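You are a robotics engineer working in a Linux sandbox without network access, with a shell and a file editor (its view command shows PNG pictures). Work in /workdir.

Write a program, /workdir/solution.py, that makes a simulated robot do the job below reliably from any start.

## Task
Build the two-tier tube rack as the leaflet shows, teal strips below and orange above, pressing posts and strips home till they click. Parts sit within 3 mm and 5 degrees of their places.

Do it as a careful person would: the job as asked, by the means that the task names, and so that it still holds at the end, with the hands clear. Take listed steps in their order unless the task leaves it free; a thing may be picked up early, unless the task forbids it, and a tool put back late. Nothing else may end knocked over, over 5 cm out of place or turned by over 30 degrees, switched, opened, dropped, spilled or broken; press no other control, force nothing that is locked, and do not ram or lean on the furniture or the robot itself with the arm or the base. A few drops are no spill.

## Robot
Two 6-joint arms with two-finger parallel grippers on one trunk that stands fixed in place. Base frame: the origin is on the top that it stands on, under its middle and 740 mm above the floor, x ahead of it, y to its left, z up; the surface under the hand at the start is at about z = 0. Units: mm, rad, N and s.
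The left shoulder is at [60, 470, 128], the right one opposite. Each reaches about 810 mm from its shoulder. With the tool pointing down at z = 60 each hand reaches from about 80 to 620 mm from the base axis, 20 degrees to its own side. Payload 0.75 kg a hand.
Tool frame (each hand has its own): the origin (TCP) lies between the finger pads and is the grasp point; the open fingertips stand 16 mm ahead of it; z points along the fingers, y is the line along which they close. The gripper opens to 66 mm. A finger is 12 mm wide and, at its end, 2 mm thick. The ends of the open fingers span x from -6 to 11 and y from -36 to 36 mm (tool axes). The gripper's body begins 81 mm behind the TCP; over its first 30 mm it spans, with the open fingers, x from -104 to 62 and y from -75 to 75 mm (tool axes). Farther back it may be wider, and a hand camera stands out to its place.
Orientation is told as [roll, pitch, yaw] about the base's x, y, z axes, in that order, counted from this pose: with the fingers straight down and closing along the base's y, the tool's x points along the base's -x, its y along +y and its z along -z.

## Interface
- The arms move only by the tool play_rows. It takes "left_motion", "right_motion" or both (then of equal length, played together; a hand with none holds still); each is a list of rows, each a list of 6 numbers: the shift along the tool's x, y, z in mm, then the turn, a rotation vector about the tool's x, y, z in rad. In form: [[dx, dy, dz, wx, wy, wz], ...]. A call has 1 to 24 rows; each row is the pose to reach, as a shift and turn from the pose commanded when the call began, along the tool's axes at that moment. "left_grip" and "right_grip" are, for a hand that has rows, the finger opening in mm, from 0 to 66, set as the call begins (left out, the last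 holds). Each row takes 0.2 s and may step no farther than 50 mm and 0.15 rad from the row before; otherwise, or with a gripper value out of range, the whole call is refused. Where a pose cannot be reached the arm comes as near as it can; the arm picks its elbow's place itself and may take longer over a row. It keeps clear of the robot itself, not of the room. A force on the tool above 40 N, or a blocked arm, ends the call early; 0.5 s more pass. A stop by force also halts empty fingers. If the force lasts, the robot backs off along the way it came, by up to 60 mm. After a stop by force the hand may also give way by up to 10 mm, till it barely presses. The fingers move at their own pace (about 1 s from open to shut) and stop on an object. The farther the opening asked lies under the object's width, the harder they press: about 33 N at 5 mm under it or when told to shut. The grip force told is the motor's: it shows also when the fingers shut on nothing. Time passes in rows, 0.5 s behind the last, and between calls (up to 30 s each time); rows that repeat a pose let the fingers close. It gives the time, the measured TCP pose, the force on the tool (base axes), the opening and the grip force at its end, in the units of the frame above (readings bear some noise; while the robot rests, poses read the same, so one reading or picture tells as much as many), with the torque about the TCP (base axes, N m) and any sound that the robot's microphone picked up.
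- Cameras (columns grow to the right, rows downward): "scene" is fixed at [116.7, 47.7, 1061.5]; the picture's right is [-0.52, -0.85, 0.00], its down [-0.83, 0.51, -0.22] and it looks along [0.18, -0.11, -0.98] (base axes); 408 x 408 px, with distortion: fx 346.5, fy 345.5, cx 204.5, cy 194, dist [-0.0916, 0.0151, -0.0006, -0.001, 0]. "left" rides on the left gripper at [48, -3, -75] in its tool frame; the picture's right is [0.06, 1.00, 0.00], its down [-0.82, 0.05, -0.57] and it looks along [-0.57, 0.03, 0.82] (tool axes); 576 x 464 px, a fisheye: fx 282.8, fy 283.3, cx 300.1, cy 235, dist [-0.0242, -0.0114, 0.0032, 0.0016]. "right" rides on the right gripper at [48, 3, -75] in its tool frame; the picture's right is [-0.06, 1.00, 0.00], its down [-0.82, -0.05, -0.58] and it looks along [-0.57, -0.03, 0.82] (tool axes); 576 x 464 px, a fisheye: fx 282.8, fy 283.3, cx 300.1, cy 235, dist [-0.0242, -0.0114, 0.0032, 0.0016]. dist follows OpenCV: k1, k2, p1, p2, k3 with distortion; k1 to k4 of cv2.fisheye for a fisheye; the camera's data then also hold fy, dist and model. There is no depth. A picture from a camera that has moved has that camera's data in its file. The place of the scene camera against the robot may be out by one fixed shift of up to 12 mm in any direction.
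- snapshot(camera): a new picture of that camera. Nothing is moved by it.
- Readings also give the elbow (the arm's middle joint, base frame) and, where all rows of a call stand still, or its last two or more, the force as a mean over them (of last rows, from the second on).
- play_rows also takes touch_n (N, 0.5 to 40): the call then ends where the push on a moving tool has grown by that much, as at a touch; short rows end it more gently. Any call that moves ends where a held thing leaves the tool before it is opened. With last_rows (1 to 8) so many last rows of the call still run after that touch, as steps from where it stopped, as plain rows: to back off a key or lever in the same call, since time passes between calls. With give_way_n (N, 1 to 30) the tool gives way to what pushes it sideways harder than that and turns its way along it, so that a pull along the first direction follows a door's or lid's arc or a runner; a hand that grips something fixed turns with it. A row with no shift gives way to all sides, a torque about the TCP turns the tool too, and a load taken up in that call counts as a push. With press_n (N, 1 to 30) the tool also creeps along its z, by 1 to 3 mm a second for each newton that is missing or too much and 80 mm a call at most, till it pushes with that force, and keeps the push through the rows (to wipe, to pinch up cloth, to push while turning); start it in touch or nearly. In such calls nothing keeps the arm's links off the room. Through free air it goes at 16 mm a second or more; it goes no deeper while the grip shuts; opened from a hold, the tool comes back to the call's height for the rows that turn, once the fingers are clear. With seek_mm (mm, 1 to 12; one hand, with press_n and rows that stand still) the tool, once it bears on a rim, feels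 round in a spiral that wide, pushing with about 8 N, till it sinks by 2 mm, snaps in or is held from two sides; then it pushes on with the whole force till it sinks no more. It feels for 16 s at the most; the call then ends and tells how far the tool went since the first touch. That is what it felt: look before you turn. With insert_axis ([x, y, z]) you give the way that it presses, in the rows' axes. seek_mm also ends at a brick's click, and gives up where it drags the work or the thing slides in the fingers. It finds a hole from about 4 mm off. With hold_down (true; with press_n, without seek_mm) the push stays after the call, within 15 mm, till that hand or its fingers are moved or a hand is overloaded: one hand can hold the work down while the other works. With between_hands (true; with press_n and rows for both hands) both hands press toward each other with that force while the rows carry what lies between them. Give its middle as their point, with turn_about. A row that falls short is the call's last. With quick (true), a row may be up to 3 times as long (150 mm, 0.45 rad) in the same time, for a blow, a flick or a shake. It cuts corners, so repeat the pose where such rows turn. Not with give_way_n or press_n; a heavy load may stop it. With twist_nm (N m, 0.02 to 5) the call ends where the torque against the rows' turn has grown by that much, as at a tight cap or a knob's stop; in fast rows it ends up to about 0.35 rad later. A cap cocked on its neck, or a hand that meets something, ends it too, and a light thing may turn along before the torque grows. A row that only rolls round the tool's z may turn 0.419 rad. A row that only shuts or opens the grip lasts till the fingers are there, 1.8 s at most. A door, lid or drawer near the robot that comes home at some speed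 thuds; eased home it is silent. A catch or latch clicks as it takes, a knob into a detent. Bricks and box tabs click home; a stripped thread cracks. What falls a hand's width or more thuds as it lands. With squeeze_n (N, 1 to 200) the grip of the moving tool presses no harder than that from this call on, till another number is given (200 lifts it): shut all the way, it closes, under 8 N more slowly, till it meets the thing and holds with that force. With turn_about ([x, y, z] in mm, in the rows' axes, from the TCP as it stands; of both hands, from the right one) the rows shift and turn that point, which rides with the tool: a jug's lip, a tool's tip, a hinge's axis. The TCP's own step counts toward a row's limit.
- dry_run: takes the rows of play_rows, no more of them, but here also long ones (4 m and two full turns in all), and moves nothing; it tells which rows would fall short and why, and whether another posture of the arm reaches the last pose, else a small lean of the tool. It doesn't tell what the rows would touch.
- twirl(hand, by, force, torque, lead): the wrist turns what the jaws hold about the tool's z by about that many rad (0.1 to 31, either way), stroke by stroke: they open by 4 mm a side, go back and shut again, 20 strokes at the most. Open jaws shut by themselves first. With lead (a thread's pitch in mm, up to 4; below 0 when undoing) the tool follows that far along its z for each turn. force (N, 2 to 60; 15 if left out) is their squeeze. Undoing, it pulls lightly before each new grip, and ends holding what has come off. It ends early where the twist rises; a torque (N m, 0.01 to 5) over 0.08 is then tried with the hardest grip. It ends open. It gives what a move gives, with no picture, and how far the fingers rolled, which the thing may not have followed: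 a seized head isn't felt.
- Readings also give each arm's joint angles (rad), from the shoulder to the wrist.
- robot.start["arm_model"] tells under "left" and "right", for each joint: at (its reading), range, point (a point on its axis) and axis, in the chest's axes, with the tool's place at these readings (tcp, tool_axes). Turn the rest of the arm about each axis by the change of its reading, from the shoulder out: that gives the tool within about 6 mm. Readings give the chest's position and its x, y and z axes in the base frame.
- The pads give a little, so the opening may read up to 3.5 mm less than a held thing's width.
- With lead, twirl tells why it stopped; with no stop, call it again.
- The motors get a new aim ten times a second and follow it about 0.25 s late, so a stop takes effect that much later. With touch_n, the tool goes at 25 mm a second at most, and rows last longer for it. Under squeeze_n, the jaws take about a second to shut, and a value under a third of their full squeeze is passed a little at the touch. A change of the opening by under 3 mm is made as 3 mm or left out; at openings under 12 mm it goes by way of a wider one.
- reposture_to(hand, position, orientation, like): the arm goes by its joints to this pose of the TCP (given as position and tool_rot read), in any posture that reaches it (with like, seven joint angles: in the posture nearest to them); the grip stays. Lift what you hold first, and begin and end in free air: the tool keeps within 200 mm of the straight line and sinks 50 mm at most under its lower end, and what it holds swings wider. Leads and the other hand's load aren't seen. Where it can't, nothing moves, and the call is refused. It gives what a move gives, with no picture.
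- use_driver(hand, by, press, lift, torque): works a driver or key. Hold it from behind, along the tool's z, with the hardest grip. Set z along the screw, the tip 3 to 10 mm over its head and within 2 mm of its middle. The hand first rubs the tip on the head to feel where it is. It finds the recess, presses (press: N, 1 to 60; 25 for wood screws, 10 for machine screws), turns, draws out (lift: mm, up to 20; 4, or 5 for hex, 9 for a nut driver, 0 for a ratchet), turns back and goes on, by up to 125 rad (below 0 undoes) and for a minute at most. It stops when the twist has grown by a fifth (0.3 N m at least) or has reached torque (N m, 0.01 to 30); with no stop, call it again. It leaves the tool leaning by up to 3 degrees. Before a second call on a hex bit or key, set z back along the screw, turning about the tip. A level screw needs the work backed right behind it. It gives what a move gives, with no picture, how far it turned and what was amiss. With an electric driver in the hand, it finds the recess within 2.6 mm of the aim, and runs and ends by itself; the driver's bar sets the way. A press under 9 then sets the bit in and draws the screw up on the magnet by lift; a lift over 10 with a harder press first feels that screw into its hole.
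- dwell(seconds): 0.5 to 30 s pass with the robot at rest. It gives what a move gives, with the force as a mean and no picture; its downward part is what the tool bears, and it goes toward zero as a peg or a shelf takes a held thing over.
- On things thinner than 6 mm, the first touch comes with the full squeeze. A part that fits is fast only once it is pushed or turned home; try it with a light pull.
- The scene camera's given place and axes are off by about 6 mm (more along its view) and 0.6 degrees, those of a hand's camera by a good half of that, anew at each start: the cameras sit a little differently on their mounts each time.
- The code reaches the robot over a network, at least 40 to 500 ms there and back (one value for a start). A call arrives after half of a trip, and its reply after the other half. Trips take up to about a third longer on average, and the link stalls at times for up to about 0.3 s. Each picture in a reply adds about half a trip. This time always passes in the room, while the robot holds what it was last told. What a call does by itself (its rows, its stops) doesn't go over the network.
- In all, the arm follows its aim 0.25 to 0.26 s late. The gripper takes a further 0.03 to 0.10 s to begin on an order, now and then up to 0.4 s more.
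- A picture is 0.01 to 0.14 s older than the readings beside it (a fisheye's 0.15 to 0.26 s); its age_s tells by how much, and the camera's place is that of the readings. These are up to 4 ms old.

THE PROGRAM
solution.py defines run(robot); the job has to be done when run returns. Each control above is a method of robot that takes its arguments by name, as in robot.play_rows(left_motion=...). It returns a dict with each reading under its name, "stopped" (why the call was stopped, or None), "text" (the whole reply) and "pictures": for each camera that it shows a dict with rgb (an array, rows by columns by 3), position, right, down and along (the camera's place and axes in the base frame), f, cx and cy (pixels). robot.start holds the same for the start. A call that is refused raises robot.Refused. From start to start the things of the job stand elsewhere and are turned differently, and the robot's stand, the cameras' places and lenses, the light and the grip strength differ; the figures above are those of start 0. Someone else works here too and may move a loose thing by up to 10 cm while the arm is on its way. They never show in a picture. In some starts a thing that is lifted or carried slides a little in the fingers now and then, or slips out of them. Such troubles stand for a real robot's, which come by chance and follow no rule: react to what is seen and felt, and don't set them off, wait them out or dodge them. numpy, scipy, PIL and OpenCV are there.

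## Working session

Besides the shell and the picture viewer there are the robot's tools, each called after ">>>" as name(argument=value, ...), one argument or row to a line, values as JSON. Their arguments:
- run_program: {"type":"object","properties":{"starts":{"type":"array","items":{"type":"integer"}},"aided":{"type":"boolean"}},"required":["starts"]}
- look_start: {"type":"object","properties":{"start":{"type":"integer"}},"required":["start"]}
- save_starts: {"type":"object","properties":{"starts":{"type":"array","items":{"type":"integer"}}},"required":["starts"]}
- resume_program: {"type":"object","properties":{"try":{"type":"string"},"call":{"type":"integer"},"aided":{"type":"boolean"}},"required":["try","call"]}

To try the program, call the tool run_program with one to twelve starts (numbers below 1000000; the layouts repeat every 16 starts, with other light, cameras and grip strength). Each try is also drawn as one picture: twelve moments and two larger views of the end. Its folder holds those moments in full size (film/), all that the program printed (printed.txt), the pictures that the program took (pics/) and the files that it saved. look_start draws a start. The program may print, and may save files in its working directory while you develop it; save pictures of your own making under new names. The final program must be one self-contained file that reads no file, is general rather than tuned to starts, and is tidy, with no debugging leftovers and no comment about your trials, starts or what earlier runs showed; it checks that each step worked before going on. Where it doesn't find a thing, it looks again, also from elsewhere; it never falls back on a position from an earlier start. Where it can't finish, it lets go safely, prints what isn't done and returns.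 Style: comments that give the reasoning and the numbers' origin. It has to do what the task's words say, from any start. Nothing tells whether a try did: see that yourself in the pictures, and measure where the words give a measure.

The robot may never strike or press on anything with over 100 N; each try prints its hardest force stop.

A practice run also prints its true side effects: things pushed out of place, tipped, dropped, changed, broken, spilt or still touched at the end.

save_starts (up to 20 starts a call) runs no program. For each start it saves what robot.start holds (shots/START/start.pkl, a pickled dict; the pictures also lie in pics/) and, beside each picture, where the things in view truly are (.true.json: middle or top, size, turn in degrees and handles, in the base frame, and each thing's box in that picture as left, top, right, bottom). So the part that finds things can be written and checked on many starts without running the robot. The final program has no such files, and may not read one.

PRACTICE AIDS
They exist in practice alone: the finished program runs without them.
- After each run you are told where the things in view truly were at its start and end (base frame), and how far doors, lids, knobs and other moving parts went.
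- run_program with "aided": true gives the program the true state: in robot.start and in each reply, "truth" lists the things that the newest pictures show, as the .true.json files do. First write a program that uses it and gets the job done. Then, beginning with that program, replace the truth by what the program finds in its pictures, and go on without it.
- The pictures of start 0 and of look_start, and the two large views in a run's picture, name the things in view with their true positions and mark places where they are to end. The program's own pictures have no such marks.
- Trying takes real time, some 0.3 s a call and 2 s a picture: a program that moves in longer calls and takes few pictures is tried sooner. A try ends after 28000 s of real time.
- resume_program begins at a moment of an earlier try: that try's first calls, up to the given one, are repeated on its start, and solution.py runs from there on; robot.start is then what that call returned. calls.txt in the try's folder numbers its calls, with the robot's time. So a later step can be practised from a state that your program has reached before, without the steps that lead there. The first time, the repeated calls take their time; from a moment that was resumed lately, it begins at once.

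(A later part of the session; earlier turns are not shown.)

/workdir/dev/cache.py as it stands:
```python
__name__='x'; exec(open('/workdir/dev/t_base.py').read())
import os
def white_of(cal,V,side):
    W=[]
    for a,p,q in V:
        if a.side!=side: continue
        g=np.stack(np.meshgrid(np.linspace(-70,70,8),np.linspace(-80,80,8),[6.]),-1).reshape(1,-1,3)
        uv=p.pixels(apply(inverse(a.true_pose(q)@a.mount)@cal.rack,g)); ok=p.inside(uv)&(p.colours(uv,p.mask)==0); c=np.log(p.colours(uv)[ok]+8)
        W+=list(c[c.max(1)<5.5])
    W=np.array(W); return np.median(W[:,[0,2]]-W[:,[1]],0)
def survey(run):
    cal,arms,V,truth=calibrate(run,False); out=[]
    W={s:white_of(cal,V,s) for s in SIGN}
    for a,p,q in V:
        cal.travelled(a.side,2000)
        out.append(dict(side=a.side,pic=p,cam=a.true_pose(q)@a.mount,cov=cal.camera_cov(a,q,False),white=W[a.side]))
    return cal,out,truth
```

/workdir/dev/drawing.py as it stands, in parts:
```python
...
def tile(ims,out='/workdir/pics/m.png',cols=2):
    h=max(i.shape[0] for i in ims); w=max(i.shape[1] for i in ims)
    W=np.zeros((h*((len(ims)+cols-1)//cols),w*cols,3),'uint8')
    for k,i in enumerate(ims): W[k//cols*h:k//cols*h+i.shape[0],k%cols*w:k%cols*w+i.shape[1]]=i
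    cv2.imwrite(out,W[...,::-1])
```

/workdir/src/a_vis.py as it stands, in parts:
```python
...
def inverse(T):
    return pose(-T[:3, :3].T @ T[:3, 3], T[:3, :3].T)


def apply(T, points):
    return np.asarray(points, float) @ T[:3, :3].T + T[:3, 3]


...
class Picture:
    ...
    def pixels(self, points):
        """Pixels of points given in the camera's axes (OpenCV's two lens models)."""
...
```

View /workdir/pics/m.png

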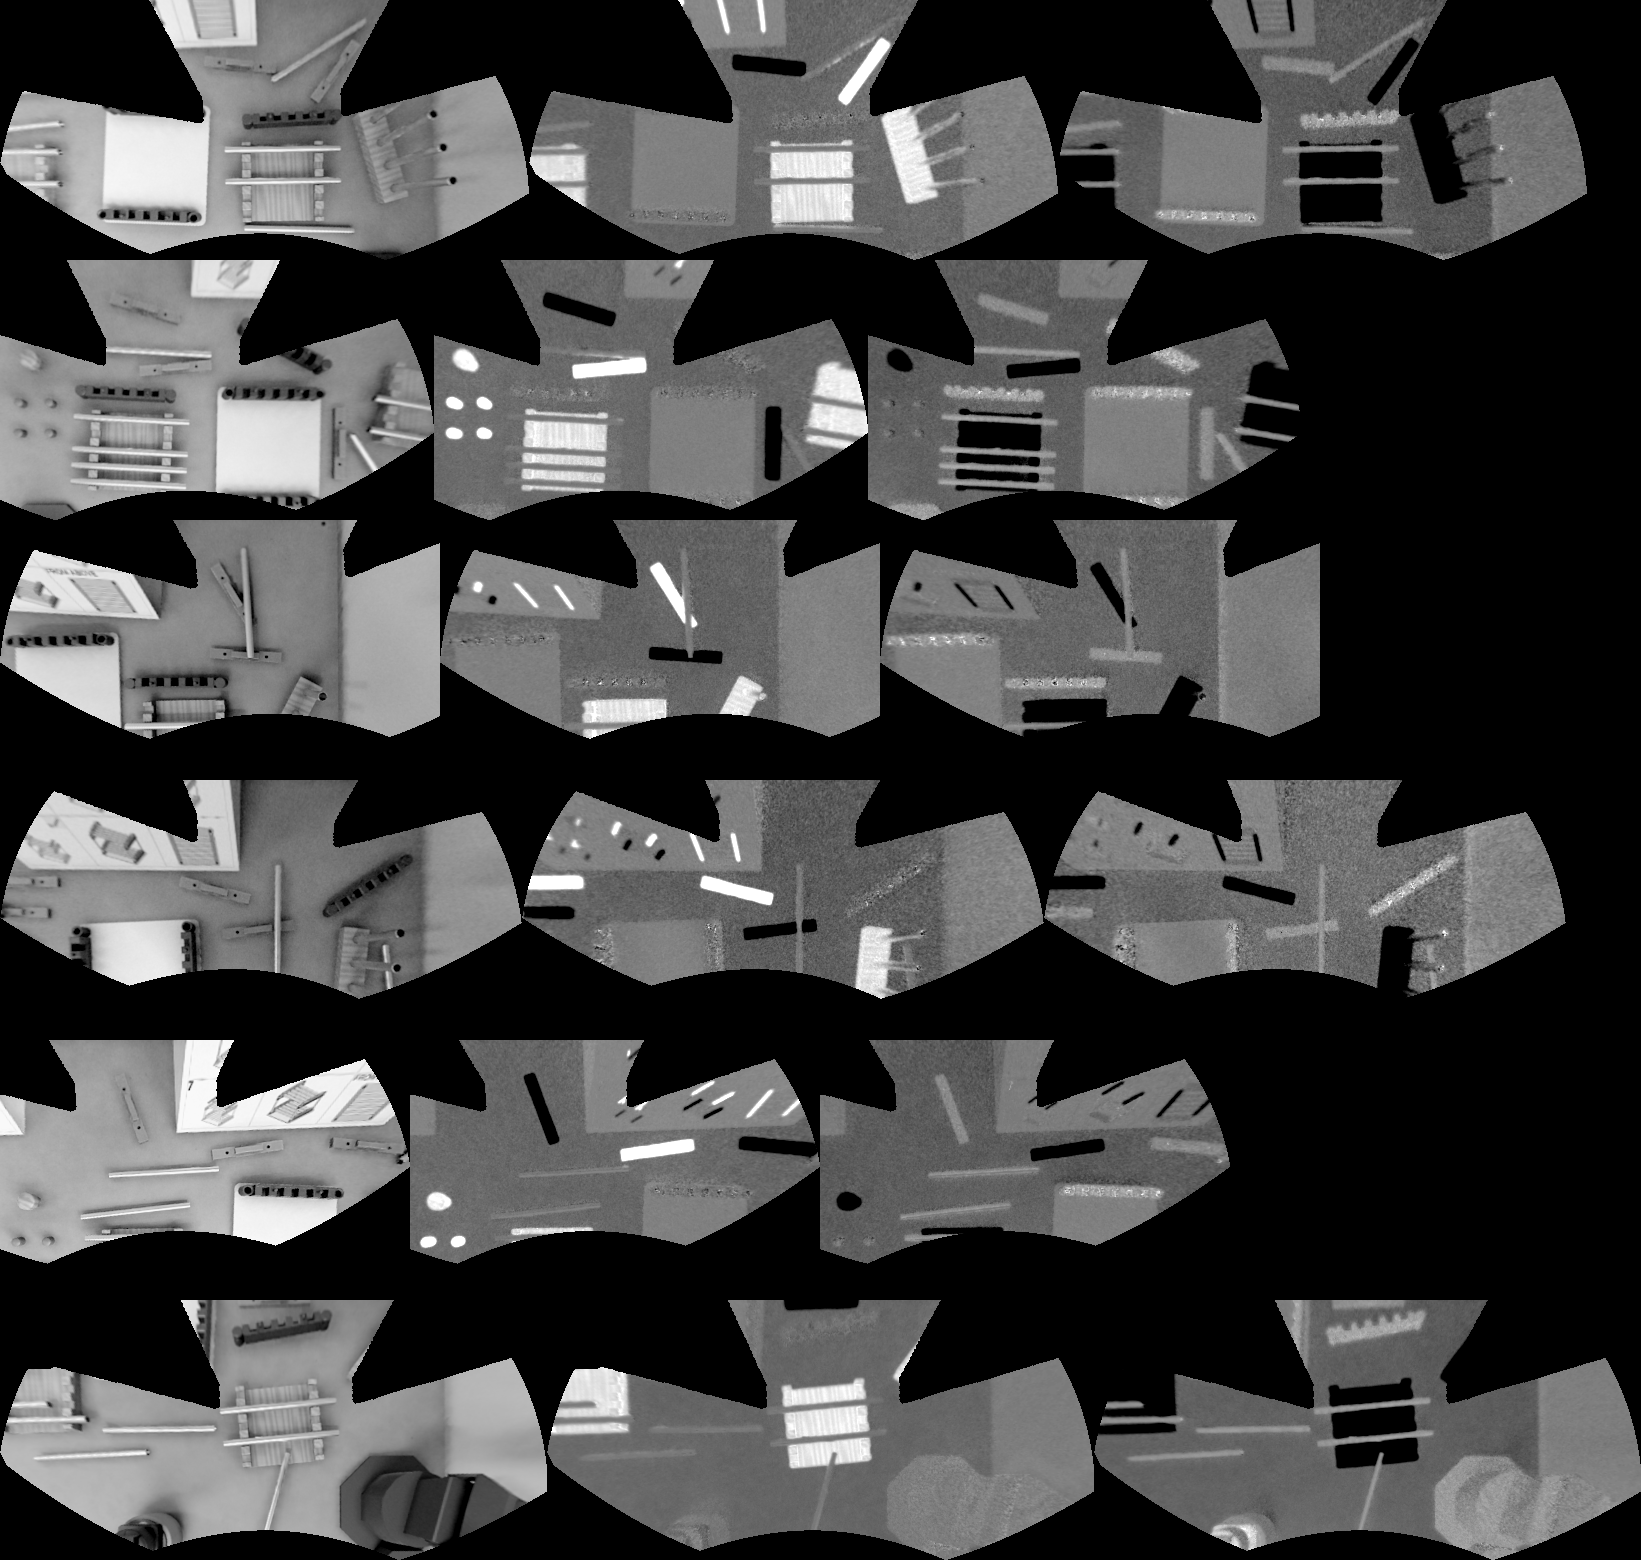

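```bash
cd /workdir; cat > dev/t2.py <<'E'
exec(open('/workdir/dev/cache.py').read())
ims=[]
for st,i in [(25,18),(26,18),(29,17),(20,17),(31,18),(18,12),(32,17),(19,18)]:
    cal,S,truth=survey(f'runs/009_start{st}'); v=S[i]
    P=np.array([t['centre'] for t in truth if 'post' in t['name']]).mean(0)+[20,0,0]
    u=v['pic'].pixels(apply(inverse(v['cam']),P)).astype(int); x0=np.clip(u[0]-80,0,416); y0=np.clip(u[1]-80,0,304)
    c=v['pic'].rgb[y0:y0+160,x0:x0+160]
    ims.append(cv2.resize((np.clip(c/200,0,1)**0.75*255).astype('uint8'),None,fx=2.8,fy=2.8,interpolation=cv2.INTER_CUBIC))
tile(ims,cols=4)
E
python3 dev/t2.py
```

```text
(no output)
```

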